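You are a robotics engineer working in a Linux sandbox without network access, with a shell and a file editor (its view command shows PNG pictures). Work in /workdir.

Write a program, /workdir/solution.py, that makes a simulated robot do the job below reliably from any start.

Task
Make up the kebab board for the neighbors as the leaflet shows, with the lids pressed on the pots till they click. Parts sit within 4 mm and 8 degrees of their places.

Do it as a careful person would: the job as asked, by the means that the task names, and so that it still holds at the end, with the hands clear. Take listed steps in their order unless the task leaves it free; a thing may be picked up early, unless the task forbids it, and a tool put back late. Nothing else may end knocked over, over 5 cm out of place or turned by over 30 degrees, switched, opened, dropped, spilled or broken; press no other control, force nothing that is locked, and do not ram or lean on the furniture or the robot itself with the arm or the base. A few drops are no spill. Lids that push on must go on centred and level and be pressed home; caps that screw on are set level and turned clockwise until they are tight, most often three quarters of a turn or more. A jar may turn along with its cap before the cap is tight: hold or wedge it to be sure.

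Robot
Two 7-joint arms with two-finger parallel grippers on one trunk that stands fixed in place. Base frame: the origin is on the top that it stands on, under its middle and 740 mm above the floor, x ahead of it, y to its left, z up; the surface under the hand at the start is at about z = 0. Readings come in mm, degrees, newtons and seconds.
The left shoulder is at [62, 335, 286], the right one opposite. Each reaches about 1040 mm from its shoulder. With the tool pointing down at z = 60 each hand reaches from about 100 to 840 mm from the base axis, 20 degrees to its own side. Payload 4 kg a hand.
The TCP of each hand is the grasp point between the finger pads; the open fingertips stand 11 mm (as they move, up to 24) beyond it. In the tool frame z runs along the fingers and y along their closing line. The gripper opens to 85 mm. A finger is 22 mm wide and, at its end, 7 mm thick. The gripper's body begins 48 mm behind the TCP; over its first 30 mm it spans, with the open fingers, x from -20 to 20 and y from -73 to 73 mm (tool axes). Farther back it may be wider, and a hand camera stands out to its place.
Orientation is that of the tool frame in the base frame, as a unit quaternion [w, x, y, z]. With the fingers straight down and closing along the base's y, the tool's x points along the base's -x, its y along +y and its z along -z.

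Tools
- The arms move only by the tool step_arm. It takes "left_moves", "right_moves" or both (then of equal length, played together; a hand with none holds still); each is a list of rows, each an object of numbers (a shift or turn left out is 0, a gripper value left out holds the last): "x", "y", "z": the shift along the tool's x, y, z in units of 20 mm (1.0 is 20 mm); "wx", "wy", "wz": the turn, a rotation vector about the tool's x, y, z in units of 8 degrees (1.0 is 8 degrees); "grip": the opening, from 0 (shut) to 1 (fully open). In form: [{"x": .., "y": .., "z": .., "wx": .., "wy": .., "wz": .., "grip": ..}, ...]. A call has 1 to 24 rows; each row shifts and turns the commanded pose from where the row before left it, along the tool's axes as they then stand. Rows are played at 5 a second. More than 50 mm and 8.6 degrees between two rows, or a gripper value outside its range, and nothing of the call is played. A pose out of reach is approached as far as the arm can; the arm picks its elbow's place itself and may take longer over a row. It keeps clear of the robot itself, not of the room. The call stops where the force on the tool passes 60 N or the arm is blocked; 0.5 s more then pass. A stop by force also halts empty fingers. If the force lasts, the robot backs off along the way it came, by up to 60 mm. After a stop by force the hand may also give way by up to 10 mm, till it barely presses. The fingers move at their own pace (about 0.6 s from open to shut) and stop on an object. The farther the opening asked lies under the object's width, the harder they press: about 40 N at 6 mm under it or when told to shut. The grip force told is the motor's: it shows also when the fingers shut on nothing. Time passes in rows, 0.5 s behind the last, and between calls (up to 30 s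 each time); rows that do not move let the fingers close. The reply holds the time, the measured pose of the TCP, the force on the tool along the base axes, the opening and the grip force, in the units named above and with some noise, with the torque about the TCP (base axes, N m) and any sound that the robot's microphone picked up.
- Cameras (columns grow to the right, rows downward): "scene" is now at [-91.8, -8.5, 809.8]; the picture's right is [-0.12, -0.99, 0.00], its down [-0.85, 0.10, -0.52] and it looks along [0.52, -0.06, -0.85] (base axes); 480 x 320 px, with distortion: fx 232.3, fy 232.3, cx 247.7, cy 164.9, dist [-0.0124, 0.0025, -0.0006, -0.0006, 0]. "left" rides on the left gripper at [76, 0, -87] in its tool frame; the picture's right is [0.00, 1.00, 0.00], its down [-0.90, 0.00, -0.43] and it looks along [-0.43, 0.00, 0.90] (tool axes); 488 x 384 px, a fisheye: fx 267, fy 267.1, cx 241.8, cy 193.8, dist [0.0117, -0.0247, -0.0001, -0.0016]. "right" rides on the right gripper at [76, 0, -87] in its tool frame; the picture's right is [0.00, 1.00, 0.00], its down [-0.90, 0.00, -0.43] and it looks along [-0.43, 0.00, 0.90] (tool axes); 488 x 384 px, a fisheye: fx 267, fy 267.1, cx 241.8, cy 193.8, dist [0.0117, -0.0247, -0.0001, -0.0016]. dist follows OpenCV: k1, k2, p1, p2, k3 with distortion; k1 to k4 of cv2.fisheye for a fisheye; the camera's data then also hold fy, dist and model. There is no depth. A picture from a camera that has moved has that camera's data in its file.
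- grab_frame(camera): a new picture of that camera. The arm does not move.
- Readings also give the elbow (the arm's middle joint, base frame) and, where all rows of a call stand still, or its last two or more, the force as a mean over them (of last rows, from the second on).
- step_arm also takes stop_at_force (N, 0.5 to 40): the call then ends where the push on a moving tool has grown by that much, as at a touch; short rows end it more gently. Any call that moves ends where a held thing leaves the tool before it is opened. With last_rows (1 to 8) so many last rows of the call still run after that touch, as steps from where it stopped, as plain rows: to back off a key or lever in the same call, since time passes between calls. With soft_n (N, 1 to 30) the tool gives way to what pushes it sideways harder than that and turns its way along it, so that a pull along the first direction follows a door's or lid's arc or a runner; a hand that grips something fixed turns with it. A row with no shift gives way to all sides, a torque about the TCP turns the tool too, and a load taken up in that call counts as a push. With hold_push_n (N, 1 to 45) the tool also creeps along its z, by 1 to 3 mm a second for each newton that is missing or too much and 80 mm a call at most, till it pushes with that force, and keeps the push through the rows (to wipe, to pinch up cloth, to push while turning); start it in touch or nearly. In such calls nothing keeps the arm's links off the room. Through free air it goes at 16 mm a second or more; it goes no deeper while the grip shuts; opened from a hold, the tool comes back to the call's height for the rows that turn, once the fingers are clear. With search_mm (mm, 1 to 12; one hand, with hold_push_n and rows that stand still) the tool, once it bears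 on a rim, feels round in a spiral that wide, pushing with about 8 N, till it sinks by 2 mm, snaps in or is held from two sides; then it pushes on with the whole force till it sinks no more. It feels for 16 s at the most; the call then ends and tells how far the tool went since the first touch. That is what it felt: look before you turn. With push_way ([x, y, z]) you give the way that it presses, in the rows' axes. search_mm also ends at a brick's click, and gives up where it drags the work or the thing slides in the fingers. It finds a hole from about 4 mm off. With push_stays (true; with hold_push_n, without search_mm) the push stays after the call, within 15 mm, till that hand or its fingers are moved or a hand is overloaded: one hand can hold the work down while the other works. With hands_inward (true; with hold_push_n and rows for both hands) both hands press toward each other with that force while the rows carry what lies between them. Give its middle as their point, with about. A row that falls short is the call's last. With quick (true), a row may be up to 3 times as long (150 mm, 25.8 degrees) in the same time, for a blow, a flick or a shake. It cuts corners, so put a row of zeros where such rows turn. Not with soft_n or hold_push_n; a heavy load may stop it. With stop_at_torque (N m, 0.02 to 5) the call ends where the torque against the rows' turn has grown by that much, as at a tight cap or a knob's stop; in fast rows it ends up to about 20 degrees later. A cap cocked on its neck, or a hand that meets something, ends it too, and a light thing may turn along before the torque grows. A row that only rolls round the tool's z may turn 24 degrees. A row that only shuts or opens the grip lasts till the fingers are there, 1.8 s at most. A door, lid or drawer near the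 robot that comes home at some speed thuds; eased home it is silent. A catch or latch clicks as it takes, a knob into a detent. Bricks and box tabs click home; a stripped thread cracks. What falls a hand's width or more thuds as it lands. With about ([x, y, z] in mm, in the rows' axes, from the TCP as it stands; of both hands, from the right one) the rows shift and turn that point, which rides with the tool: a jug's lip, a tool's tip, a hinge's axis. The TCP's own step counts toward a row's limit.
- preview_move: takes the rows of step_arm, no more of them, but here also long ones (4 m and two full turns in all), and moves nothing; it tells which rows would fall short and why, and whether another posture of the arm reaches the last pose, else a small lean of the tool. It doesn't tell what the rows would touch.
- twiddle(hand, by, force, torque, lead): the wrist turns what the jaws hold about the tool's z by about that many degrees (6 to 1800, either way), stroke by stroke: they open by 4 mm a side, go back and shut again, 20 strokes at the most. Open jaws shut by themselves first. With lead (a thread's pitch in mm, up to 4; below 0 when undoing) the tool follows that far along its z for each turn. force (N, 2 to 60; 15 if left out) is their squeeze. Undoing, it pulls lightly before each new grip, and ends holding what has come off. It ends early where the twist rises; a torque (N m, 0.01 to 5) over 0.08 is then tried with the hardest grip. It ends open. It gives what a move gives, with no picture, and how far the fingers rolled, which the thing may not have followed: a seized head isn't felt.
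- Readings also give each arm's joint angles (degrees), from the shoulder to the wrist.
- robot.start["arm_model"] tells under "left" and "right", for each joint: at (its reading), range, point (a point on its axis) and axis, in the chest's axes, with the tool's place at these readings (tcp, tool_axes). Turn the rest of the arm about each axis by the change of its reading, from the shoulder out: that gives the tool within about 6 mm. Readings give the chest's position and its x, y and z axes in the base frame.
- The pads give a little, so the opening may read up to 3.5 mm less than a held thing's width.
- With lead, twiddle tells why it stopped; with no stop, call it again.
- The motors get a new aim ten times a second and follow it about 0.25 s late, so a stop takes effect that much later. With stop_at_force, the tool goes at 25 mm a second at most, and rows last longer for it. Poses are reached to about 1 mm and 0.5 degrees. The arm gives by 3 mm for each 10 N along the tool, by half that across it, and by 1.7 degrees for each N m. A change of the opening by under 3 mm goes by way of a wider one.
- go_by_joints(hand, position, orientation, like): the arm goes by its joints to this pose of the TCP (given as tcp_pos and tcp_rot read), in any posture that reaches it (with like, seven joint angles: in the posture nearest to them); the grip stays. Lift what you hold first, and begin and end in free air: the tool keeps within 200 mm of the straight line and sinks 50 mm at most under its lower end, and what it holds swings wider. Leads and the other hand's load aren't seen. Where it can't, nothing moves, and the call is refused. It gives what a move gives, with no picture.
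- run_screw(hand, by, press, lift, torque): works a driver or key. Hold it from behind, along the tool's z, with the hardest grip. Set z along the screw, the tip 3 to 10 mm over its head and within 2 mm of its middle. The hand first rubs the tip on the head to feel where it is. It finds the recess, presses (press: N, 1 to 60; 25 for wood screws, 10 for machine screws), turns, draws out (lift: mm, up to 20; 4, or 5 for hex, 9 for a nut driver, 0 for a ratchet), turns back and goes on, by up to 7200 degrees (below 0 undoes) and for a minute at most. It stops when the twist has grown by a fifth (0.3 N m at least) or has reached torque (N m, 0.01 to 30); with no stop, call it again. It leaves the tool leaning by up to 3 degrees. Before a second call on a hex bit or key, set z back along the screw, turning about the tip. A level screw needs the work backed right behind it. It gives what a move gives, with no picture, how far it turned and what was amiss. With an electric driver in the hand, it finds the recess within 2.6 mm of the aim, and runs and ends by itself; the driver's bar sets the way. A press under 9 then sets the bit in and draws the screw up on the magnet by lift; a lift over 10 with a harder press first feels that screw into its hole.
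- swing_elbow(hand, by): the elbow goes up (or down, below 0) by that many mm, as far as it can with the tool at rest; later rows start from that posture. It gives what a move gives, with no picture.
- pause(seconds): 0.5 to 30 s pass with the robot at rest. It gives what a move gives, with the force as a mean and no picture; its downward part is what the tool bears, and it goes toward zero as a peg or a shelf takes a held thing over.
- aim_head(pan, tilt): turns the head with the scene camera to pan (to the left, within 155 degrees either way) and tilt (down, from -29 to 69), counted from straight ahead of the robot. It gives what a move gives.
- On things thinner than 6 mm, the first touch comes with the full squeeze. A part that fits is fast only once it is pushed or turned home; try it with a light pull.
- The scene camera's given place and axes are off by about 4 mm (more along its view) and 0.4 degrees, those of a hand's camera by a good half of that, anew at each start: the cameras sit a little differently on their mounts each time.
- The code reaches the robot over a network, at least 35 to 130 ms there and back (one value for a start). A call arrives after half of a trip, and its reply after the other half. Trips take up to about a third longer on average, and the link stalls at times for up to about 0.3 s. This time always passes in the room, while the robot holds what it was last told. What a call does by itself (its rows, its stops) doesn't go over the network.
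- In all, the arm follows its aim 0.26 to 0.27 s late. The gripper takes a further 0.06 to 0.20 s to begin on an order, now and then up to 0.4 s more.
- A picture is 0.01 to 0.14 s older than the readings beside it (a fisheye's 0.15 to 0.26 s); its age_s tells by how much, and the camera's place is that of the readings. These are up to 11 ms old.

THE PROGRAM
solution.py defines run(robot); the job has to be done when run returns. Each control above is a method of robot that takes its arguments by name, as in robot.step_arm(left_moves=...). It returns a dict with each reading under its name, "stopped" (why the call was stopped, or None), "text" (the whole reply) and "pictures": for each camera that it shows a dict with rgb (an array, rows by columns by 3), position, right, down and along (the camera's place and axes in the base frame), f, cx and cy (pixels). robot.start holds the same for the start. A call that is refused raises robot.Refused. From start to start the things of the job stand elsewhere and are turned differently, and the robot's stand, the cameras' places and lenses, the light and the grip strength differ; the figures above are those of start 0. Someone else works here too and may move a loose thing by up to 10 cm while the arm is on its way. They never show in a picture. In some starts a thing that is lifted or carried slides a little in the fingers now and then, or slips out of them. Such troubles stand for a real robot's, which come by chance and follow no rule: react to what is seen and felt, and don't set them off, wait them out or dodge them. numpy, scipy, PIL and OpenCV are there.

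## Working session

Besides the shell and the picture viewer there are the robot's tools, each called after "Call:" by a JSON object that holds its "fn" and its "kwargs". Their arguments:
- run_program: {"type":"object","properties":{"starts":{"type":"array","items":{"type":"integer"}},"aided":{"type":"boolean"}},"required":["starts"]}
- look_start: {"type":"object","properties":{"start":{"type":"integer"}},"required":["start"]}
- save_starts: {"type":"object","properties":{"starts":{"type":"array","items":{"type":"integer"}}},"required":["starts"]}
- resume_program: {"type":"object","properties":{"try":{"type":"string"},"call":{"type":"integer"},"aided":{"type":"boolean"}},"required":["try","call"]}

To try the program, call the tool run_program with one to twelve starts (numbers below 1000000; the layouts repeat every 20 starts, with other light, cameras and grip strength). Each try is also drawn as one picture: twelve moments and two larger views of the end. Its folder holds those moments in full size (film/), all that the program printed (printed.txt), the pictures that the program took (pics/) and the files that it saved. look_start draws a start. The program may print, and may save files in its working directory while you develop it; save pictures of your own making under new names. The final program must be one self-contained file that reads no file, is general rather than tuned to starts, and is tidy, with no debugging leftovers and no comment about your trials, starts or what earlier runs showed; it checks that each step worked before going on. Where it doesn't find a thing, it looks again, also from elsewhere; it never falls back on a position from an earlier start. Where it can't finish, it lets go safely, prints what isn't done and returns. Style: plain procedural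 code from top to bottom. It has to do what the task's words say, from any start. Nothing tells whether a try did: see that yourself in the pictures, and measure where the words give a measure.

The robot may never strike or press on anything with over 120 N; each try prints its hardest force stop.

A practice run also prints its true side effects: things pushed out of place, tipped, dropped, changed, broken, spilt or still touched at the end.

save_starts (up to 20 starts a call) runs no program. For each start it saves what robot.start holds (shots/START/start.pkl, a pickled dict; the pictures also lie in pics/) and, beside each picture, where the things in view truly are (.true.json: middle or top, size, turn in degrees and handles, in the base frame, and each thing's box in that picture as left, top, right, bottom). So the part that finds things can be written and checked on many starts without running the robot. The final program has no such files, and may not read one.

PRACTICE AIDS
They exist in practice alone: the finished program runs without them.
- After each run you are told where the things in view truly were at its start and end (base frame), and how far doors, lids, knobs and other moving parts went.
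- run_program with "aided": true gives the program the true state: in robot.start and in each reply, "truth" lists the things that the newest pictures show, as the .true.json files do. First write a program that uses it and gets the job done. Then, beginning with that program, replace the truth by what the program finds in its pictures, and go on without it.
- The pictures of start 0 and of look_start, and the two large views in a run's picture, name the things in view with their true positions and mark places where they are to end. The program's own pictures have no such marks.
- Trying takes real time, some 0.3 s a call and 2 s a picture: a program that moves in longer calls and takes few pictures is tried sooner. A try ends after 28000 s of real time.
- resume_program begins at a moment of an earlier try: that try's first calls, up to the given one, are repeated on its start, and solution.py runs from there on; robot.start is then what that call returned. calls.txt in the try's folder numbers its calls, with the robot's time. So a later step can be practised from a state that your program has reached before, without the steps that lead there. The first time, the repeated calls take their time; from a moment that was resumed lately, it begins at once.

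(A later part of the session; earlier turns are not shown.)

```bash
cd /workdir && cat src/b_fit.py src/c_find.py
```

```text
# ---------------------------------------------------------------- measuring in pictures

def project(pic, points):
    """Pixels of points given in the camera's frame."""
    x, y, z = np.moveaxis(points, -1, 0)
    k = pic['dist']
    if pic['model'] == 'fisheye':
        radius = np.hypot(x, y) + 1e-9
        off = np.minimum(np.arctan2(radius, z), 1.5)
        scale = off * np.polyval([*k[3::-1], 1], off ** 2) / radius
        u, v = x * scale, y * scale
    else:
        x, y = x / np.maximum(z, 1), y / np.maximum(z, 1)
        r2 = np.minimum(x * x + y * y, 4)
        scale = np.polyval([k[4], k[1], k[0], 1], r2)
        u = x * scale + 2 * k[2] * x * y + k[3] * (r2 + 2 * x * x)
        v = y * scale + 2 * k[3] * x * y + k[2] * (r2 + 2 * y * y)
    return np.stack([pic['cx'] + pic['f'] * u, pic['cy'] + pic['fy'] * v], -1)


def in_frame(pic, pixels):
    height, width = pic['rgb'].shape[:2]
    inside = (np.abs(pixels - (width / 2, height / 2)) < (width / 2 - 4, height / 2 - 4)).all(-1)
    return inside & (norm(pixels - (pic['cx'], pic['cy']), axis=-1) < 272)


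def sample(image, pixels):
    return cv2.remap(image, pixels.astype(np.float32), None, cv2.INTER_LINEAR, borderMode=cv2.BORDER_REPLICATE)


def edge_strength(pic, pixels, normals, offsets):
    """How sharply the colour changes across each edge sample, at each offset in pixels."""
    line = pixels[:, None] + offsets[:, None] * normals[:, None]
    along = normals[:, None, ::-1] * (1, -1)
    colours = sum(sample(pic['smooth'], line + shift * along) for shift in (-1.5, 0, 1.5)) / 3
    slope = ndimage.gaussian_filter1d(colours, 0.6 / PIXEL_STEP, 1, order=1, mode='nearest') / PIXEL_STEP
    base = ndimage.gaussian_filter1d(colours, 6 / PIXEL_STEP, 1, mode='nearest') + 20
    change = slope / base
    light = change.mean(-1, keepdims=True)
    return np.sqrt(light[..., 0] ** 2 + 3 * ((change - light) ** 2).sum(-1))


def edge_samples(kind, place, pic, pivot, mount, seated, blockers):
    """The visible edge samples: pixels, normals, and how twists of the thing and the camera shift them."""
    eye = pic['eye'] @ mount
    points, tangents = outline(kind, (inv(place) @ eye)[:3, 3], seated)
    to_camera = inv(eye)
    pixels = project(pic, put(to_camera @ place, points))
    seen = in_frame(pic, pixels) & ~hidden(eye[:3, 3], put(place, points), pic['blockers'] + blockers)
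    points, pixels = points[seen], pixels[seen]
    along = project(pic, put(to_camera @ place, points + 0.2 * tangents[seen])) - pixels
    normals = unit(along[:, ::-1] * (1, -1))
    moved = [to_camera @ pivot @ nudge @ inv(pivot) @ place for nudge in NUDGES]
    moved += [inv(nudge) @ to_camera @ place for nudge in NUDGES]
    shifts = project(pic, np.array([put(frame, points) for frame in moved])) - pixels
    return pixels, normals, (shifts * normals).sum(-1).T * 10, seen.mean()


def best_twist(strength, offsets, shifts):
    """Searches, coarse to fine, for the twist (in standard deviations) that lays most samples on edges."""
    random = np.random.default_rng(0)
    count, size = shifts.shape
    twists = np.r_[np.zeros((1, size)), random.normal(size=(1500, size))]
    for blur in (4, 2.5, 1.5, 1, 0.5):
        soft = ndimage.gaussian_filter1d(strength / (strength + 2 * WEAK_EDGE), blur / PIXEL_STEP / 2, 1)
        columns = np.clip((twists @ shifts.T - offsets[0]) / PIXEL_STEP + 0.5, 0, len(offsets) - 1).astype(int)
        score = soft[np.arange(count), columns].mean(1) - 0.004 * (twists ** 2).sum(1)
        best = twists[np.argsort(-score)[:20]]
        spread = np.linalg.cholesky(inv(3 * shifts.T @ shifts / count / blur ** 2 + 4 * np.eye(size)))
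        twists = np.r_[best, np.repeat(best, 30, 0) + random.normal(size=(600, size)) @ spread.T]
    return best[0]


def fit(kind, place, pics, sigma, pivot=None, seated=False, blockers=(), mount_sigma=(0,) * 6):
    """Lays a thing's edges on the pictures' edges.

    sigma tells how far the pose may be off, along and about the pivot's axes. Gives the pose, the
    share of visible edge samples that found an edge, the share that is visible, and the camera's correction.
    """
    pivot = place if pivot is None else pivot
    sigma = np.array([*sigma, *mount_sigma], float)
    free = sigma > 0
    twist = np.zeros(12)
    for reach in (None, 2.5, 2, 1.5, 0):
        found, mount = pivot @ pose(twist[:3], twist[3:6]) @ inv(pivot) @ place, pose(twist[6:9], twist[9:])
        views = [edge_samples(kind, found, pic, pivot, mount, seated, list(blockers)) for pic in pics]
        shifts = np.concatenate([view[2] for view in views])[:, free] * sigma[free]
        if len(shifts) < 12:
            return place, 0, 0, mount
        span = np.ceil(min(2.5 * norm(shifts, axis=1).max(), 60)) + 3 if reach is None else 8
        offsets = np.arange(-span, span + 0.01, PIXEL_STEP)
        strength = np.concatenate([edge_strength(pic, *view[:2], offsets)
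                                   for pic, view in zip(pics, views) if len(view[0])])
        if reach is None:
            twist[free] = best_twist(strength, offsets, shifts) * sigma[free]
            continue
        left, middle, right = strength[:, :-2], strength[:, 1:-1], strength[:, 2:]
        peaks = middle * ((middle > left) & (middle >= right))
        where = offsets[1:-1] + PIXEL_STEP / 2 * (left - right) / np.minimum(left - 2 * middle + right, -1e-6)
        worth = peaks / (peaks + WEAK_EDGE) * np.exp(-0.5 * (where / (reach or 1.2)) ** 2)
        if not reach:
            return found, worth.max(1).mean(), np.mean([view[3] for view in views]), mount
        miss = where[np.arange(len(where)), worth.argmax(1)]
        step = np.zeros(free.sum())
        for _ in range(5):
            weighted = shifts.T * worth.max(1) / (1 + ((miss - shifts @ step) / (0.4 * reach)) ** 2)
            step = np.linalg.solve(weighted @ shifts + np.eye(len(step)), weighted @ miss - twist[free] / sigma[free])
        twist[free] += step * sigma[free]


PIXEL_STEP = 0.5
WEAK_EDGE = 0.03
NUDGES = [pose(twist[:3], twist[3:]) for twist in 0.1 * np.eye(6)]


# ---------------------------------------------------------------- finding things in pictures

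def grid(xs, ys, zs):
    return np.array([(x, y, z) for x in xs for y in ys for z in zs], float)


def ring(radius, z, count=16):
    return prism(circle(radius, count=count), z, z)[:count]


BOARD_COLOUR = np.log([1.34, 1.03, 0.725])
POT_TOP = np.r_[ring(7, 19, 4), ring(17, 19, 10)]
REST_RUN = (-90, -58, -42, -8, 8, 42, 58, 90)

# What each kind looks like: groups of points in its frame, each with the colour that is there (1) or not (0).
LOOKS = {
    'board': [('warm', 1, grid(range(-185, 186, 74), (-98, -40, 40, 98), [28])),
              ('warm', 0, np.r_[grid(range(-180, 181, 60), (-135, 135), [14]), grid((-225, 225), (-80, 0, 80), [14])])],
    'leaflet': [('paper', 1, put(LEAFLET_SLOPE, np.r_[grid([9], range(-200, 201, 50), [0]), grid((30, 60, 90), (-200, 200), [0])])),
                ('paper', 0, np.r_[grid([-10], range(-200, 201, 50), [0]), put(LEAFLET_SLOPE, grid((10, 25), (-224, 224), [0]))])],
    'rest': [('walnut', 1, grid(REST_RUN, [0], (20, -3))),
             ('walnut', 0, np.r_[grid(REST_RUN, (-12, 12), [23]), grid((-110, -103, 103, 110), [0], (12, 20))])],
    'kebab': [('meat', 1, grid(range(-48, 49, 16), (-7, 7), [3])),
              ('meat', 0, grid(range(-45, 46, 18), (-24, 24), [0])),
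              ('meat', 0, grid((-84, -72, 72, 84), (-9, 9), [0]))],
    'rice': [('yellow', 1, POT_TOP), ('yellow', 0, ring(29, 21)), ('white', 0, ring(45, 0))],
    'harissa': [('red', 1, POT_TOP), ('red', 0, ring(29, 21)), ('white', 0, ring(45, 0))],
    'tzatziki': [('white', 1, POT_TOP), ('green', 1, ring(26, 20)), ('white', 0, ring(36, 15))],
    'lid': [('white', 1, ring(26.7, 4)), ('white', 0, np.r_[ring(37, 3), ring(17, 5, 8)]), ('green', 0, ring(29, 3))],
    'pita': [('toast', 1, np.r_[grid((-28, -14, 0, 14, 28), [0], [27]), grid((-12, 0, 12), [0], [10]), [(0, 0, -8)]]),
             ('toast', 0, np.r_[grid((-24, -8, 8, 24), (-12, 12), [36]), grid((-46, 46), [0], (15, 27, 36))])],
}


def ramp(values, low, high):
    return np.clip((values - low) / (high - low), 0, 1)


def colour_maps(pic):
    """How much each pixel has of each colour, from 0 to 1."""
    balance = STATE['balance'].get(pic['camera'], 0)
    sharp = np.log(pic['smooth'] + 4) - np.float32(balance)
    soft = cv2.GaussianBlur(sharp, (0, 0), 0.7 if pic['camera'] == 'scene' else 1.3)
    red, yellow = soft[..., 0] - soft[..., 1], soft[..., 1] - soft[..., 2]
    light = cv2.GaussianBlur(sharp.mean(2), (0, 0), 0.5)
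    size = 15 if pic['camera'] == 'scene' else 61
    around = cv2.morphologyEx(light, cv2.MORPH_OPEN, np.ones((size, size), np.uint8))
    around = np.minimum(cv2.blur(around, (size, size)), np.median(light))
    brown = ramp(red, 0.08, 0.18) * ramp(red, 0.7, 0.55)
    pale = ramp(red, 0.25, 0.15) * ramp(yellow, 0.3, 0.18)
    return dict(
        warm=ramp(red + yellow, 0.2, 0.4), blue=ramp(red + yellow, -0.1, -0.22),
        paper=ramp(red + yellow, -0.16, -0.04) * ramp(red + yellow, 0.45, 0.3),
        walnut=brown * ramp(red - yellow, 0.04, 0.12), meat=brown * ramp(red - yellow, -0.08, 0.02),
        yellow=ramp(yellow, 0.5, 0.8), red=ramp(red, 0.45, 0.65), green=ramp(yellow - red, 0.04, 0.14) * ramp(red, 0.02, -0.04),
        toast=ramp(yellow - red, 0.1, 0.2) * ramp(red, 0, 0.06),
        white=pale * ramp(light - around, 0.2, 0.5) * ramp(red + yellow, -0.3, -0.2))


def colour_at(pic, colour, pixels):
    if 'maps' not in pic:
        pic['maps'] = colour_maps(pic)
    rows = [sample(pic['maps'][colour], pixels[first:first + 30000]) for first in range(0, len(pixels), 30000)]
    return np.concatenate(rows) * in_frame(pic, pixels)


def likeness(pic, kind, places, exact=False):
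    """How well the picture's colours suit a thing at each pose, from 0 to 1."""
    score, to_camera = 1, (inv(pic['eye']) @ places).astype(np.float32)
    for colour, there, points in LOOKS[kind]:
        if exact:
            eye, spots = pic['eye'][:3, 3], put(places[0], points)
            covers = pic['blockers'] + ([] if there else solids_of(kind, places[0]))
            free = ~hidden(eye, eye + (spots - eye) * (1 if there else 1.5), covers, 2)
            points = points[free] if free.sum() > 2 else points
        pixels = project(pic, points.astype(np.float32) @ to_camera[:, :3, :3].transpose(0, 2, 1) + to_camera[:, None, :3, 3])
        share = colour_at(pic, colour, pixels).mean(1)
        score = score * (share if there else 1 - share)
    return score


def candidates(pic, kind, attitude, yaws, pitch, count):
    """The poses of a thing in this attitude whose colours suit the picture best."""
    reach = 1000 if pic['camera'] == 'scene' else 1.2 * pic['eye'][2, 3]
    spots = np.mgrid[-reach:reach:pitch, -reach:reach:pitch, 0:1].reshape(3, -1).T
    spots = spots[norm(spots, axis=1) < reach] + pic['eye'][:3, 3] * (1, 1, 0)
    spots = spots[(spots[:, 0] > -60) & (spots[:, 0] < STATE['wall'])]
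    colour, _, points = LOOKS[kind][0]
    height = put(attitude, points)[:, 2].mean()
    probes = put(attitude, points[::4]) if len(yaws) == 1 else ring(12 if pitch > 8 else 2, height, 3)
    pixels = project(pic, put(inv(pic['eye']), spots[:, None] + probes))
    spots = spots[colour_at(pic, colour, pixels).mean(1) > 0.3]
    if not len(spots):
        return []
    scores = []
    for yaw in yaws:
        places = np.repeat([level((0, 0, 0), yaw) @ attitude], len(spots), 0)
        places[:, :3, 3] += spots
        scores.append(likeness(pic, kind, places))
    best, turns, found = np.max(scores, 0), np.argmax(scores, 0), []
    while len(found) < count and best.max() > 0.15:
        index = best.argmax()
        found.append(level(spots[index], yaws[turns[index]]) @ attitude)
        best[distance(spots + attitude[:3, 3], solids_of(kind, found[-1])[0]) < 3 * pitch] = 0
    return found


def best_fit(pic, kind, places, sigma, **options):
    return max((fit(kind, place, [pic], sigma, **options) for place in places), key=lambda result: result[1])


def find_board(pic):
    places = candidates(pic, 'board', np.eye(4), np.arange(0, 180, 5), 15, 1)
    places = [place @ level((0, 0, 0), yaw) for place in places for yaw in (0, 180)]
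    return best_fit(pic, 'board', places, (7, 7, 0, 0, 0, 2))[:2] if places else (None, 0)


def find_leaflets(pic):
    places = candidates(pic, 'leaflet', np.eye(4), np.arange(-20, 21, 4), 12, 3)
    fits = [fit('leaflet', place, [pic], (10, 10, 0, 0, 0, 3)) for place in places]
    return [(place,edges,likeness(pic, 'leaflet', place[None])[0]) for place, edges, _, _ in fits]


def find_wall(pic):
    """How far ahead the table's top ends."""
    xs = np.arange(500, 1000, 4)
    points = grid(xs, range(-900, 901, 10), [0]).reshape(len(xs), -1, 3)
    blue = colour_at(pic, 'blue', project(pic, put(inv(pic['eye']), points))).mean(1)
    return xs[np.argmax(np.maximum(blue[:-4] - 3 * blue[4:], 0) * (xs[:-4] > 560)) + 2]


def balance_colours(pic):
    """Sets the camera's colour balance by the board's wood."""
    points = put(STATE['board'], grid(range(-180, 20, 10), range(-60, 61, 10), [28]))
    pixels = project(pic, put(inv(pic['eye']), points))
    pixels = pixels[in_frame(pic, pixels) & ~hidden(pic['eye'][:3, 3], points, pic['blockers'])]
    STATE['balance'][pic['camera']] = np.log(np.median(sample(pic['smooth'], pixels[None])[0], 0) + 4) - BOARD_COLOUR
    pic.pop('maps', None)


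def detect(pic, kind, count):
    """The things of a kind that the picture shows, each as score and pose."""
    spec, found = KINDS[kind], []
    yaws = [0] if len(spec['spins']) > 2 else np.arange(0, 180, 6)
    for place in candidates(pic, kind, pose((0, 0, spec['height'])), yaws, 4, count + 3):
        places = [place, place @ level((0, 0, 0), 180)] if kind == 'kebab' else [place]
        place, edges, seen, _ = best_fit(pic, kind, places, (4, 4, 1.5 * (kind == 'kebab'), 0, 0, 3 * (len(yaws) > 1)), seated=True)
        found.append((likeness(pic, kind, place[None], True)[0], edges, seen, place))
    return found
```

```bash
cd /workdir && cat src/d_motion.py dev/rec.py dev/collect.py dev/lib.py dev/build.sh
```

```text
# ---------------------------------------------------------------- talking to the robot

STATE = {}     # the robot, its last reading, the board's pose and each camera's colour balance
ARMS = {}      # for each hand: its commanded pose, its camera's correction and whether it is parked
THINGS = []    # the parts in the room: kind, pose, and the step that put them on the board
ROOM = []      # solids that stay where they are


def call(control, **arguments):
    reply = getattr(STATE['robot'], control)(**arguments)
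    STATE['reading'] = reply
    STATE['clicked'] |= 'snap' in reply['text']
    return reply


def tool_of(hand):
    w, x, y, z = STATE['reading'][hand + '_tcp_rot']
    return pose(STATE['reading'][hand + '_tcp_pos'], Rotation.from_quat([x, y, z, w]).as_rotvec(degrees=True))


def gap_of(hand):
    return STATE['reading'][hand + '_finger_gap']


def look(camera):
    """Takes a picture and adds the camera's pose and what blocks its view."""
    call('pause', seconds=0.5)
    pic = dict(STATE['robot'].grab_frame(camera=camera)['pictures'][camera], camera=camera, blockers=[])
    pic['smooth'] = pic['rgb'].astype(np.float32)
    if camera in HANDS:
        pic['eye'] = tool_of(camera) @ CAMERA_MOUNT @ ARMS[camera]['mount']
        pic['blockers'] = gripper_solids(tool_of(camera), gap_of(camera))
    else:
        pic['eye'] = np.r_[np.array([pic[key] for key in ('right', 'down', 'along', 'position')]).T, [(0, 0, 0, 1)]]
    return pic


def set_gap(hand, gap):
    call('step_arm', **{hand + '_moves': [{'grip': gap / OPEN}]})


def play(hand, poses, gap=None, **options):
    """Leads the hand through the poses. Tells whether it got to the end without a stop."""
    arm = ARMS[hand]
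    arm['parked'] = False
    for first in range(0, len(poses), 24):
        rows, chunk = [], poses[first:first + 24]
        for before, after in zip([arm['aim'], *chunk], chunk):
            step = inv(before) @ after
            rows.append(dict(zip(('x', 'y', 'z', 'wx', 'wy', 'wz'), np.r_[step[:3, 3] / 20, turn_of(step) / 8].tolist())))
        if gap is not None:
            rows[0]['grip'] = gap / OPEN
        stopped = call('step_arm', **{hand + '_moves': rows}, **options)['stopped']
        arm['aim'] = tool_of(hand) if stopped else chunk[-1]
        if stopped:
            return False
    return True


def blend(a, b, share):
    result = a @ pose(turn=share * turn_of(inv(a) @ b))
    result[:3, 3] = a[:3, 3] + share * (b[:3, 3] - a[:3, 3])
    return result


def move(hand, goal, step=30, **options):
    """Moves in a straight line; step is the length of a row."""
    start = ARMS[hand]['aim']
    count = int(max(apart(start, goal) / step, norm(turn_of(inv(start) @ goal)) / 6)) + 1
    return play(hand, [blend(start, goal, (i + 1) / count) for i in range(count)], **options)


def feel(hand, goal, force, step=5):
    """Moves slowly and stops at a touch. Tells whether the way was free."""
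    return move(hand, goal, step, stop_at_force=force)


def settle(hand, goal, tolerance):
    """Corrects the hand's pose until it reads close to the goal."""
    for _ in range(4):
        off = inv(goal) @ tool_of(hand)
        if norm(off[:2, 3]) < tolerance and abs(off[2, 3]) < 1.5 and norm(turn_of(off)) < 0.45:
            return
        ARMS[hand]['aim'] = blend(ARMS[hand]['aim'], tool_of(hand), 0.7)
        move(hand, goal)


# ---------------------------------------------------------------- planning motions

def obstacles(but=None):
    solids = ROOM + (solids_of('board', STATE['board']) if 'board' in STATE else [])
    for thing in THINGS:
        if thing is not but:
            solids = solids + solids_of(thing['kind'], thing['pose']) + stand_of(thing)
    return solids


def stand_of(thing):
    """The piece of the holder or rack that a waiting rest or pita stands in."""
    size = {'rest': (212, 30, 20), 'pita': (100, 50, 28)}.get(thing['kind'])
    if not size or thing['step'] is not None or thing['pose'][2, 2] < 0.9:
        return []
    return [planes_of(put(raised(thing['pose'], -thing['pose'][2, 3]), prism(rectangle(*size[:2]), 0, size[2])))]


def clearances(tools, balls, solids):
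    """For each tool pose, the balls' least distance from each solid."""
    planes = np.concatenate(solids).astype(np.float32)
    centres = (balls[:, :3] @ tools[:, :3, :3].transpose(0, 2, 1) + tools[:, None, :3, 3]).astype(np.float32)
    firsts = np.cumsum([0] + [len(solid) for solid in solids[:-1]])
    return (np.maximum.reduceat(centres @ planes[:, :3].T + planes[:, 3], firsts, -1) - balls[:, 3:]).min(1)


def coordinates(hand, tool, near=180):
    """A tool pose as position, yaw and lean, with the yaw unwound the way the wrist can turn."""
    x, y, z, w = Rotation.from_matrix((tool @ DOWN)[:3, :3]).as_quat()
    yaw = 2 * np.degrees(np.arctan2(z, w))
    lean = turn_of(level((0, 0, 0), -yaw) @ tool @ DOWN)[:2]
    yaw += 360 * round((near + bearing(hand, tool[:3, 3]) - yaw) / 360)
    return np.array([*tool[:3, 3], yaw, *lean])


def present(hand):
    """The coordinates of the hand's commanded pose."""
    roll = STATE['reading'][hand + '_joint angles'][6]
    return coordinates(hand, ARMS[hand]['aim'], 180 - roll if hand == 'left' else 180 + roll)


def poses_of(nodes):
    return np.array([level(node[:3], node[3]) @ pose(turn=(*node[4:], 0)) @ DOWN for node in nodes])


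def bearing(hand, points):
    offset = points - SHOULDER[hand]
    return np.degrees(np.arctan2(offset[..., 1], offset[..., 0]))


def strain(hand, nodes, tools):
    """How near the arm is to its limits at each pose: 0 at ease, 100 at a limit."""
    wrist = tools[:, :3, 3] - WRIST * tools[:, :3, 2]
    arm = wrist - SHOULDER[hand]
    span = norm(arm, axis=1)
    drop = np.arccos(np.clip((span ** 2 + FOREARM ** 2 - UPPER_ARM ** 2) / (2 * span * FOREARM), -1, 1))[:, None]
    upward = unit((0, 0, 1) - unit(arm) * unit(arm)[:, 2:])
    forearm = unit(arm) * np.cos(drop) - upward * np.sin(drop)
    bend = np.degrees(np.arccos(np.clip((forearm * tools[:, :3, 2]).sum(1), -1, 1)))
    roll = np.abs(nodes[:, 3] - bearing(hand, wrist) - 180)
    way = SHOULDER[hand][:2] + np.linspace(0, 1, 12)[:, None, None] * arm[:, :2]
    limits = ((span, 310, 250), (span, 670, 725), (bend, 95, 115), (bend, 25, -10), (roll, 120, 175),
              (np.abs(bearing(hand, wrist)), 90, 140), (norm(way, axis=-1).min(0), 150, 70))
    return sum(100 * np.maximum((value - easy) / (limit - easy), 0) ** 3 for value, easy, limit in limits)


def trouble(hand, tools, gap, solids, backs=(0,)):
    """The cost of each tool pose and of the way back from it along the fingers."""
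    cost, yaws = 0, None
    for back in backs:
        backed = np.array(tools) @ pose((0, 0, -back))
        nodes = np.array([coordinates(hand, tool) for tool in backed])
        room = clearances(backed, hand_balls(gap), solids)
        crowding = (np.maximum(14 - room, 0) ** 2 / 20 + 60 * np.maximum(-room, 0)).sum(1)
        cost, yaws = np.maximum(cost, crowding + strain(hand, nodes, backed)), nodes[:, 3]
    return cost, yaws


def densify(nodes):
    rows = []
    for a, b in zip(nodes, nodes[1:]):
        count = int(max(norm((b - a)[:3]) / 40, norm((b - a)[3:]) / 8)) + 1
        rows += [a + (b - a) * (i + 1) / count for i in range(count)]
    return np.array(rows)


def route(hand, goal, balls):
    """Poses that lead to the goal: up, across and down, bent around whatever is in the way."""
    start, end, solids = present(hand), coordinates(hand, goal), obstacles()
    best = np.array([start, start, (start + end) / 2, end, end])
    best[1:4, 2] = max(start[2], end[2])
    least, random = np.inf, np.random.default_rng(0)
    for attempt in range(300):
        nodes = best.copy()
        if attempt:
            chosen = np.flatnonzero(random.random(3) < 0.6) + 1
            nodes[chosen] += random.normal(size=6) * (60, 60, 40, 25, 5, 5) * random.choice((0.3, 1))
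        rows = densify(nodes)
        tools = poses_of(rows)
        room = clearances(tools, balls, solids).min(1)
        cost = (np.maximum(30 - room, 0) ** 2).sum() + strain(hand, rows, tools).sum()
        if cost + 10 * len(rows) < least:
            best, least, path, tightest = nodes, cost + 10 * len(rows), tools, room.min()
        if cost < 100 and tools is path:
            break
    if tightest < min(0, clearances(np.array([ARMS[hand]['aim'], goal]), balls, solids).min() - 2):
        raise RuntimeError('no clear way for the %s hand' % hand)
    return path


def travel(hand, goal, gap=None, load=np.zeros((0, 4))):
    """Goes to the goal through free air, with the other hand out of the way. Tells whether it got there."""
    for other in HANDS:
        if other != hand and not ARMS[other]['parked']:
            park(other)
    return fly(hand, goal, gap, load)


def fly(hand, goal, gap=None, load=np.zeros((0, 4))):
    balls = np.r_[hand_balls(max(gap or 0, gap_of(hand))), load]
    arrived = play(hand, list(route(hand, goal, balls)), gap)
    off = inv(goal) @ tool_of(hand)
    arrived = arrived and norm(off[:3, 3]) < 8 and norm(turn_of(off)) < 3
    ARMS[hand]['aim'] = blend(ARMS[hand]['aim'], tool_of(hand), 0.4 if arrived else 1)
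    return arrived


def easiest(hands, tools):
    """The hand and the pose, among the given ones, that are easiest to get to."""
    options = []
    for hand in hands:
        cost, yaws = trouble(hand, tools, OPEN, obstacles())
        cost += np.abs(yaws - present(hand)[3]) / 20 + 40 * (1 - np.array(tools)[:, 2, 2] ** 2) + 5 * ARMS[hand]['parked']
        options.append((cost.min(), hand, tools[cost.argmin()]))
    return min(options, key=lambda option: option[0])[1:]


def park(hand):
    spot = SHOULDER[hand] * (1, 2, 1) + (220, 0, 50)
    fly(*easiest([hand], [tool_pose(spot, yaw) for yaw in range(0, 360, 30)]))
    ARMS[hand]['parked'] = True


def view(target, height, hands=HANDS, yaws=range(0, 360, 30), leans=(-15, 0, 15, 30)):
    """Brings a hand camera over the target and takes a picture."""
    hand, tool = easiest(hands, [tool_pose(target, yaw, lean) @ pose((-30, 0, -height)) for yaw in yaws for lean in leans])
    travel(hand, tool, OPEN)
    return look(hand)


def begin(robot):
    STATE.clear()
    STATE.update(robot=robot, reading=robot.start, clicked=False, balance={})
    ARMS.update({hand: dict(aim=tool_of(hand), mount=np.eye(4), parked=False) for hand in HANDS})
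    THINGS.clear()
    ROOM[:] = [np.array([(0, 0, 1.0, 0)]), planes_of(prism(circle(65, count=8), 0, 900))]
    for x, y, _ in SHOULDER.values():
        ROOM.append(planes_of(prism(circle(52, x, y, 12), 0, 230)))
        ROOM.append(planes_of(prism(circle(85, x, y, 12), 225, 350)))



# ---------------------------------------------------------------- development harness
import pickle, time, traceback
np.set_printoptions(precision=1, suppress=True, linewidth=200)
NAMES={'serving board':'board','skewer rest':'rest','lamb kebab':'kebab','rice pot':'rice','tzatziki pot':'tzatziki','harissa pot':'harissa','pot lid':'lid','toasted pita':'pita','leaflet':'leaflet'}
DEV=dict(n=0,calls=0,truth=None,log=[],t0=time.time())
def tpose(t):
    c=list(t['centre'])
    if t['name']=='serving board': c[2]=0
    return level(c,t.get('yaw',0))
def tw(T): return np.r_[T[:3,3],turn_of(T)]
def say(*a):
    with open('log.txt','a') as f: print('[%d t%.0f p%d]'%(DEV['calls'],STATE['reading']['t'],DEV['n']),*a,file=f)
def stack(): return [f.name for f in traceback.extract_stack() if f.name in globals() and f.name not in('stack','look','call','run')]
class Proxy:
    def __init__(s,robot): s._r=robot; s.start=robot.start; s.Refused=robot.Refused; DEV['truth']=robot.start.get('truth')
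    def __getattr__(s,name):
        def f(**k):
            r=getattr(s._r,name)(**k); DEV['calls']+=1
            if 'truth' in r: DEV['truth']=r['truth']
            if name!='grab_frame':
                ex=[l for l in r['text'].split('\n') if not l.startswith(('t:','left_','right_','chest','head','left joints allow','right joints allow'))]
                DEV['log'].append(dict(n=DEV['calls'],name=name,stack=stack(),keys=[x for x in k],ex=ex,r={a:b for a,b in r.items() if a not in('pictures','text')}))
                ex=[e for e in ex if e and 'changed by as much as was asked' not in e]
                if ex: say('/'.join(stack()),'!!',*ex)
            return r
        return f
_look=look
def look(camera):
    pic=_look(camera)
    d={k:v for k,v in pic.items() if k not in('smooth','rgb')}
    d.update(png=cv2.imencode('.png',pic['rgb'])[1],truth=DEV['truth'],stack=stack(),call=DEV['calls'],t=STATE['reading']['t'],things=[{k:v for k,v in t.items()} for t in THINGS],board=STATE.get('board'),step=DEV.get('step'),held=DEV.get('held'),room=list(ROOM),white=STATE.get('balance'),
             tool=tool_of(camera) if camera in HANDS else None,gap=gap_of(camera) if camera in HANDS else None)
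    pickle.dump(d,open('p%03d.pkl'%DEV['n'],'wb')); pic['truth']=DEV['truth']; DEV['n']+=1
    return pic
_fly=fly
def fly(hand,goal,*a,**k):
    ok=_fly(hand,goal,*a,**k)
    if not ok: say('FLY FAILED',hand,coordinates(hand,goal),'off',tw(inv(goal)@tool_of(hand)),np.round(STATE['reading'][hand+'_joint angles']))
    return ok
def harness(job,robot):
    try: job(Proxy(robot))
    except Exception:
        print(traceback.format_exc()); say(traceback.format_exc())
    say('end; cpu %.0f wall %.0f'%(time.process_time(),time.time()-DEV['t0']))
    pickle.dump(DEV['log'],open('calls.pkl','wb'))
def job(robot):
    begin(robot)
    for hand in HANDS: park(hand)
    call('aim_head',pan=0,tilt=60)
    pic=look('scene')
    B=tpose([t for t in pic['truth'] if 'board' in t['name']][0]); STATE['board']=B
    bx,by=B[:2,3]
    ROOM.append(planes_of(prism(rectangle(400,480,bx+330,by),0,275)))
    ROOM.append(planes_of(prism(rectangle(400,3000,820,0),0,900)))
    for hand in HANDS:
        side=1 if hand=='left' else -1
        pics=[]
        for turn,h,lean in ((60,200,0),(150,150,0),(215,190,0),(300,130,0))[::side]:
            pics.append(view(B[:3,3]+(0,0,28),h,[hand],[bearing(hand,B[:3,3])+turn],[lean]))
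        F,q,v,m=fit('board',B,pics,(3,3,0,0,0,1),mount_sigma=(2,2,2,.4,.4,.4))
        ARMS[hand]['mount']=m; say(hand,tw(inv(B)@F),q,v,tw(m))
        for x,y in ((520,380),(300,400),(150,250)) if side>0 else ((150,-250),(180,-480),(330,-400),(560,-400)):
            view((x,by+y,20),220)
    for hand in HANDS:
        if not ARMS[hand]['parked']: park(hand)
    look('scene')
def run(robot): harness(job,robot)
import sys,pickle,glob,json,time,os
for f in sorted(glob.glob('/workdir/src/[a-y]_*.py')): exec(compile(open(f).read(),f,'exec'))
np.set_printoptions(precision=2,suppress=True,linewidth=190)
NAMES={'serving board':'board','skewer rest':'rest','lamb kebab':'kebab','rice pot':'rice','tzatziki pot':'tzatziki','harissa pot':'harissa','pot lid':'lid','toasted pita':'pita','leaflet':'leaflet'}
def tpose(t):
    c=list(t['centre'])
    if t['name']=='serving board': c[2]=0
    return level(c,t.get('yaw',0))
def qpose(p,q):
    T=np.eye(4); T[:3,:3]=Rotation.from_quat([*q[1:],q[0]]).as_matrix(); T[:3,3]=p; return T
def draw(im,pic,kind,place,seated=False,col=(0,255,0),sc=2,blockers=()):
    px,n,_,_=edge_samples(kind,place,pic,place,np.eye(4),seated,list(blockers))
    for (u,v) in px: cv2.circle(im,(int((u+.5)*sc*8-4),int((v+.5)*sc*8-4)),8,col,-1,cv2.LINE_AA,3)
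def big(pic,sc=2,g=0.8): return cv2.resize((255*(pic['rgb']/255.)**g).astype(np.uint8),None,fx=sc,fy=sc,interpolation=cv2.INTER_CUBIC)
def sheet(ims,nc,name='a',labels=None,flip=True):
    H=max(i.shape[0] for i in ims);W=max(i.shape[1] for i in ims); out=[]
    for k,i in enumerate(ims):
        if flip and abs(i.shape[0]/i.shape[1]-384/488)<0.003: i=i[::-1,::-1]
        c=np.zeros((H,W,3),np.uint8); c[:i.shape[0],:i.shape[1]]=i
        if labels: cv2.putText(c,labels[k],(4,14),0,0.45,(255,255,0),1)
        out.append(c)
    while len(out)%nc: out.append(out[0]*0)
    cv2.imwrite(f'/workdir/out/{name}.png',np.vstack([np.hstack(out[i:i+nc]) for i in range(0,len(out),nc)])[:,:,::-1])
def tw(T): return np.r_[T[:3,3],turn_of(T)]
def load(f):
    p=pickle.load(open(f,'rb')); p['rgb']=cv2.imdecode(p['png'],1); p['smooth']=p['rgb'].astype(np.float32); p['file']=f; return p
def short(f): return f.split('runs/')[-1].replace('_start','s').replace('.pkl','')
#!/bin/bash
cd /workdir; cat src/[a-z]_*.py "$@" > solution.py; python3 -m py_compile solution.py && wc -l solution.py
```

View /workdir/start0/pics/000_scene.png

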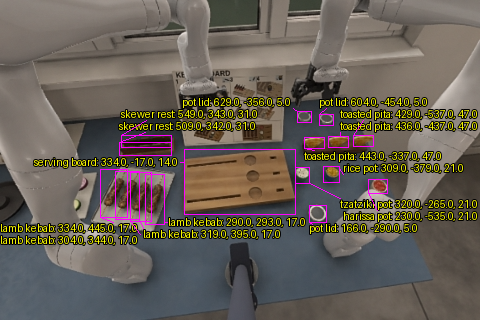

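```bash
cd /workdir && cat dev/e2.py dev/e3.py; ls runs; ls runs/009_start*/ | head -60; ls runs/006_start0
```

```text
exec(open('/workdir/dev/lib.py').read())
from multiprocessing import Pool
cv2.setNumThreads(1)
CNT=dict(rest=2,kebab=4,rice=1,tzatziki=1,harissa=1,lid=3,pita=3)
kinds=sys.argv[1:] or list(CNT)
def one(d):
    ps=[load(f) for f in sorted(glob.glob(d+'/p*.pkl'))]; STATE.clear(); STATE.update(balance={},wall=800); out=[]
    TT={(t['name'],tuple(t['centre'])):t for p in ps for t in p['truth'] if t['name'] in NAMES}.values()
    B=STATE['board']=tpose([t for t in TT if 'board' in t['name']][0])
    for i in (0,1,8): balance_colours(ps[i])
    m=fit('board',B,[ps[0]],(0,)*6,mount_sigma=(4,4,6,.5,.5,.4))[3]; ps[0]['eye']=ps[0]['eye']@m; STATE['wall']=find_wall(ps[0])
    leaves=[s for L,a,b in find_leaflets(ps[0]) if a>.65 and b>.4 for s in solids_of('leaflet',L)]
    for i in (0,5,6,7,12,13,14,15):
        p=ps[i]; p['blockers']=p['blockers']+leaves
        for k in kinds:
            t0=time.time(); F=detect(p,k,CNT[k]); dt=time.time()-t0
            tr=[tpose(t) for t in TT if NAMES[t['name']]==k]; used=set()
            for c,e,v,P in F:
                j=int(np.argmin([apart(P,T) for T in tr])); ok=apart(P,tr[j])<(15 if i else 25) and j not in used
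                if ok: used.add(j)
                out.append(dict(f=p['file'],kind=k,ok=ok,c=c,e=e,v=v,P=P,err=tw(inv(tr[j])@P),d=apart(P,tr[j]),scene=i==0,rng=apart(P,p['eye']),dt=dt,eye=p['eye']))
            for j,T in enumerate(tr):
                V=np.concatenate([put(T,h) for h in KINDS[k]['hulls']])
                if j not in used and in_frame(p,project(p,put(inv(p['eye']),V))).all() and not hidden(p['eye'][:3,3],V,p['blockers']).any() and (i==0 or norm((T-p['eye'])[:2,3])<p['eye'][2,3]):
                    out.append(dict(f=p['file'],kind=k,ok=None,P=T,scene=i==0,c=likeness(p,k,T[None],True)[0],eye=p['eye']))
    return out
with Pool(2) as P: R=sum(P.map(one,sorted(glob.glob('runs/00[789]*'))),[])
pickle.dump(R,open('out/e2.pkl','wb'))
for k in kinds:
  for sc in (True,False):
    r=[x for x in R if x['kind']==k and x['scene']==sc]; tp=[x for x in r if x['ok']]; fp=[x for x in r if x['ok'] is not None and not x['ok']]
    pc=lambda a,q:np.percentile(a,q) if len(a) else ''
    print(k,'scene' if sc else 'hand','TP',len(tp),'c',pc([x['c'] for x in tp],[2,10,50]),'e',pc([x['e'] for x in tp],[2,10,50]),'d',pc([x['d'] for x in tp],[50,95]),'| FP',len(fp),'c',pc([x['c'] for x in fp],[50,90,100]),'e',pc([x['e'] for x in fp],[50,90,100]),'miss',sum(x['ok'] is None for x in r),'dt %.2f'%np.mean([x['dt'] for x in tp]), 'flips %d'%sum(abs(x['err'][5])>90 for x in tp) if k=='kebab' else '')
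exec(open('/workdir/dev/lib.py').read())
R=pickle.load(open('out/e2.pkl','rb')); by={}
for x in R: by.setdefault(x['f'],[]).append(x)
bad=[];n=0
for f,xs in by.items():
    cs=[x for x in xs if x['ok'] is not None]
    for x in cs: x['s']=x['c']*ramp(x['e'],.4,.75)*ramp(x['v'],.3,.7)
    acc=[]
    for x in sorted(cs,key=lambda x:-x['s']):
        eye=x['eye'][:3,3]; pts=put(x['P'],LOOKS[x['kind']][0][2])
        x['acc']=x['s']>.3 and hidden(eye,eye+(pts-eye)*1.5,acc).mean()<.4
        if x['acc']: acc+=solids_of(x['kind'],x['P'])+stand_of(dict(kind=x['kind'],pose=x['P'],step=None))
        n+=x['acc'] and x['ok']
        if x['acc'] and not x['ok']: bad.append(('FP',x))
        elif x['ok'] and not x['acc'] and x['v']>.9: bad.append(('LOW',x))
        elif x['ok'] and x['acc'] and not x['scene'] and (x['d']>6): bad.append(('OFF',x))
    bad+=[('MISS',x) for x in xs if x['ok'] is None]
from collections import Counter
print(n,sorted(Counter((x['kind'],x['scene'],t) for t,x in bad).items()))
sel=[(t,x) for t,x in bad if x['scene']==(sys.argv[1]=='s') and (len(sys.argv)<3 or x['kind'] in sys.argv[2:])]
rng=np.random.default_rng(0); sel=[sel[i] for i in sorted(rng.permutation(len(sel))[:40])]
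ims=[];lab=[]
for t,x in sel:
    p=load(x['f']); p['eye']=x['eye']; sc=3 if x['scene'] else 1.2; im=big(p,sc); 
    px=edge_samples(x['kind'],x['P'],p,x['P'],np.eye(4),True,[])[0]
    for u,v in px[::2]: im[int((v+.5)*sc),int((u+.5)*sc)]=(0,255,0)
    u,v=project(p,put(inv(p['eye']),x['P'][:3,3]))*sc
    ims.append(cv2.getRectSubPix(im,(230,190),(u,v))); lab.append(f"{t} {x['kind'][:4]} {short(x['f'])[3:]} c{x['c']:.2f} e{x.get('e',0):.2f}".replace('0.','.').replace('/p0','/'))
sheet(ims,8,labels=lab)
002_start1
003_start0
004_start0
005_start0
006_start0
007_start0
007_start1
008_start10
008_start2
008_start3
008_start4
008_start5
008_start6
008_start7
008_start8
008_start9
009_start11
009_start12
009_start13
009_start14
009_start15
009_start16
009_start17
009_start18
009_start19
runs/009_start11/:
calls.pkl
calls.txt
film
film.png
log.txt
p000.pkl
p001.pkl
p002.pkl
p003.pkl
p004.pkl
p005.pkl
p006.pkl
p007.pkl
p008.pkl
p009.pkl
p010.pkl
p011.pkl
p012.pkl
p013.pkl
p014.pkl
p015.pkl
p016.pkl
pics
printed.txt
solution.py

runs/009_start12/:
calls.pkl
calls.txt
film
film.png
log.txt
p000.pkl
p001.pkl
p002.pkl
p003.pkl
p004.pkl
p005.pkl
p006.pkl
p007.pkl
p008.pkl
p009.pkl
p010.pkl
p011.pkl
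p012.pkl
p013.pkl
p014.pkl
p015.pkl
p016.pkl
pics
printed.txt
solution.py

runs/009_start13/:
calls.pkl
calls.txt
film
film.png
log.txt
calls.txt
film
film.png
kebheld0.pkl
kebheld1.pkl
kebheld2.pkl
kebheld3.pkl
kebin0.pkl
kebin1.pkl
kebin2.pkl
kebin3.pkl
kebover0.pkl
kebover1.pkl
kebover2.pkl
kebover3.pkl
lidheld0.pkl
lidheld1.pkl
lidin0.pkl
lidin1.pkl
lidlaid1.pkl
lidover0.pkl
lidover1.pkl
pics
pitaheld0.pkl
pitaheld1.pkl
pitaheld2.pkl
pitain0.pkl
pitain1.pkl
pitain2.pkl
pitaover0.pkl
pitaover1.pkl
pitaover2.pkl
potheld0.pkl
potheld1.pkl
potheld2.pkl
potin0.pkl
potin1.pkl
potin2.pkl
potover0.pkl
potover1.pkl
potover2.pkl
printed.txt
restheld0.pkl
restheld1.pkl
restin0.pkl
restin1.pkl
restover0.pkl
restover1.pkl
scene.pkl
solution.py
```

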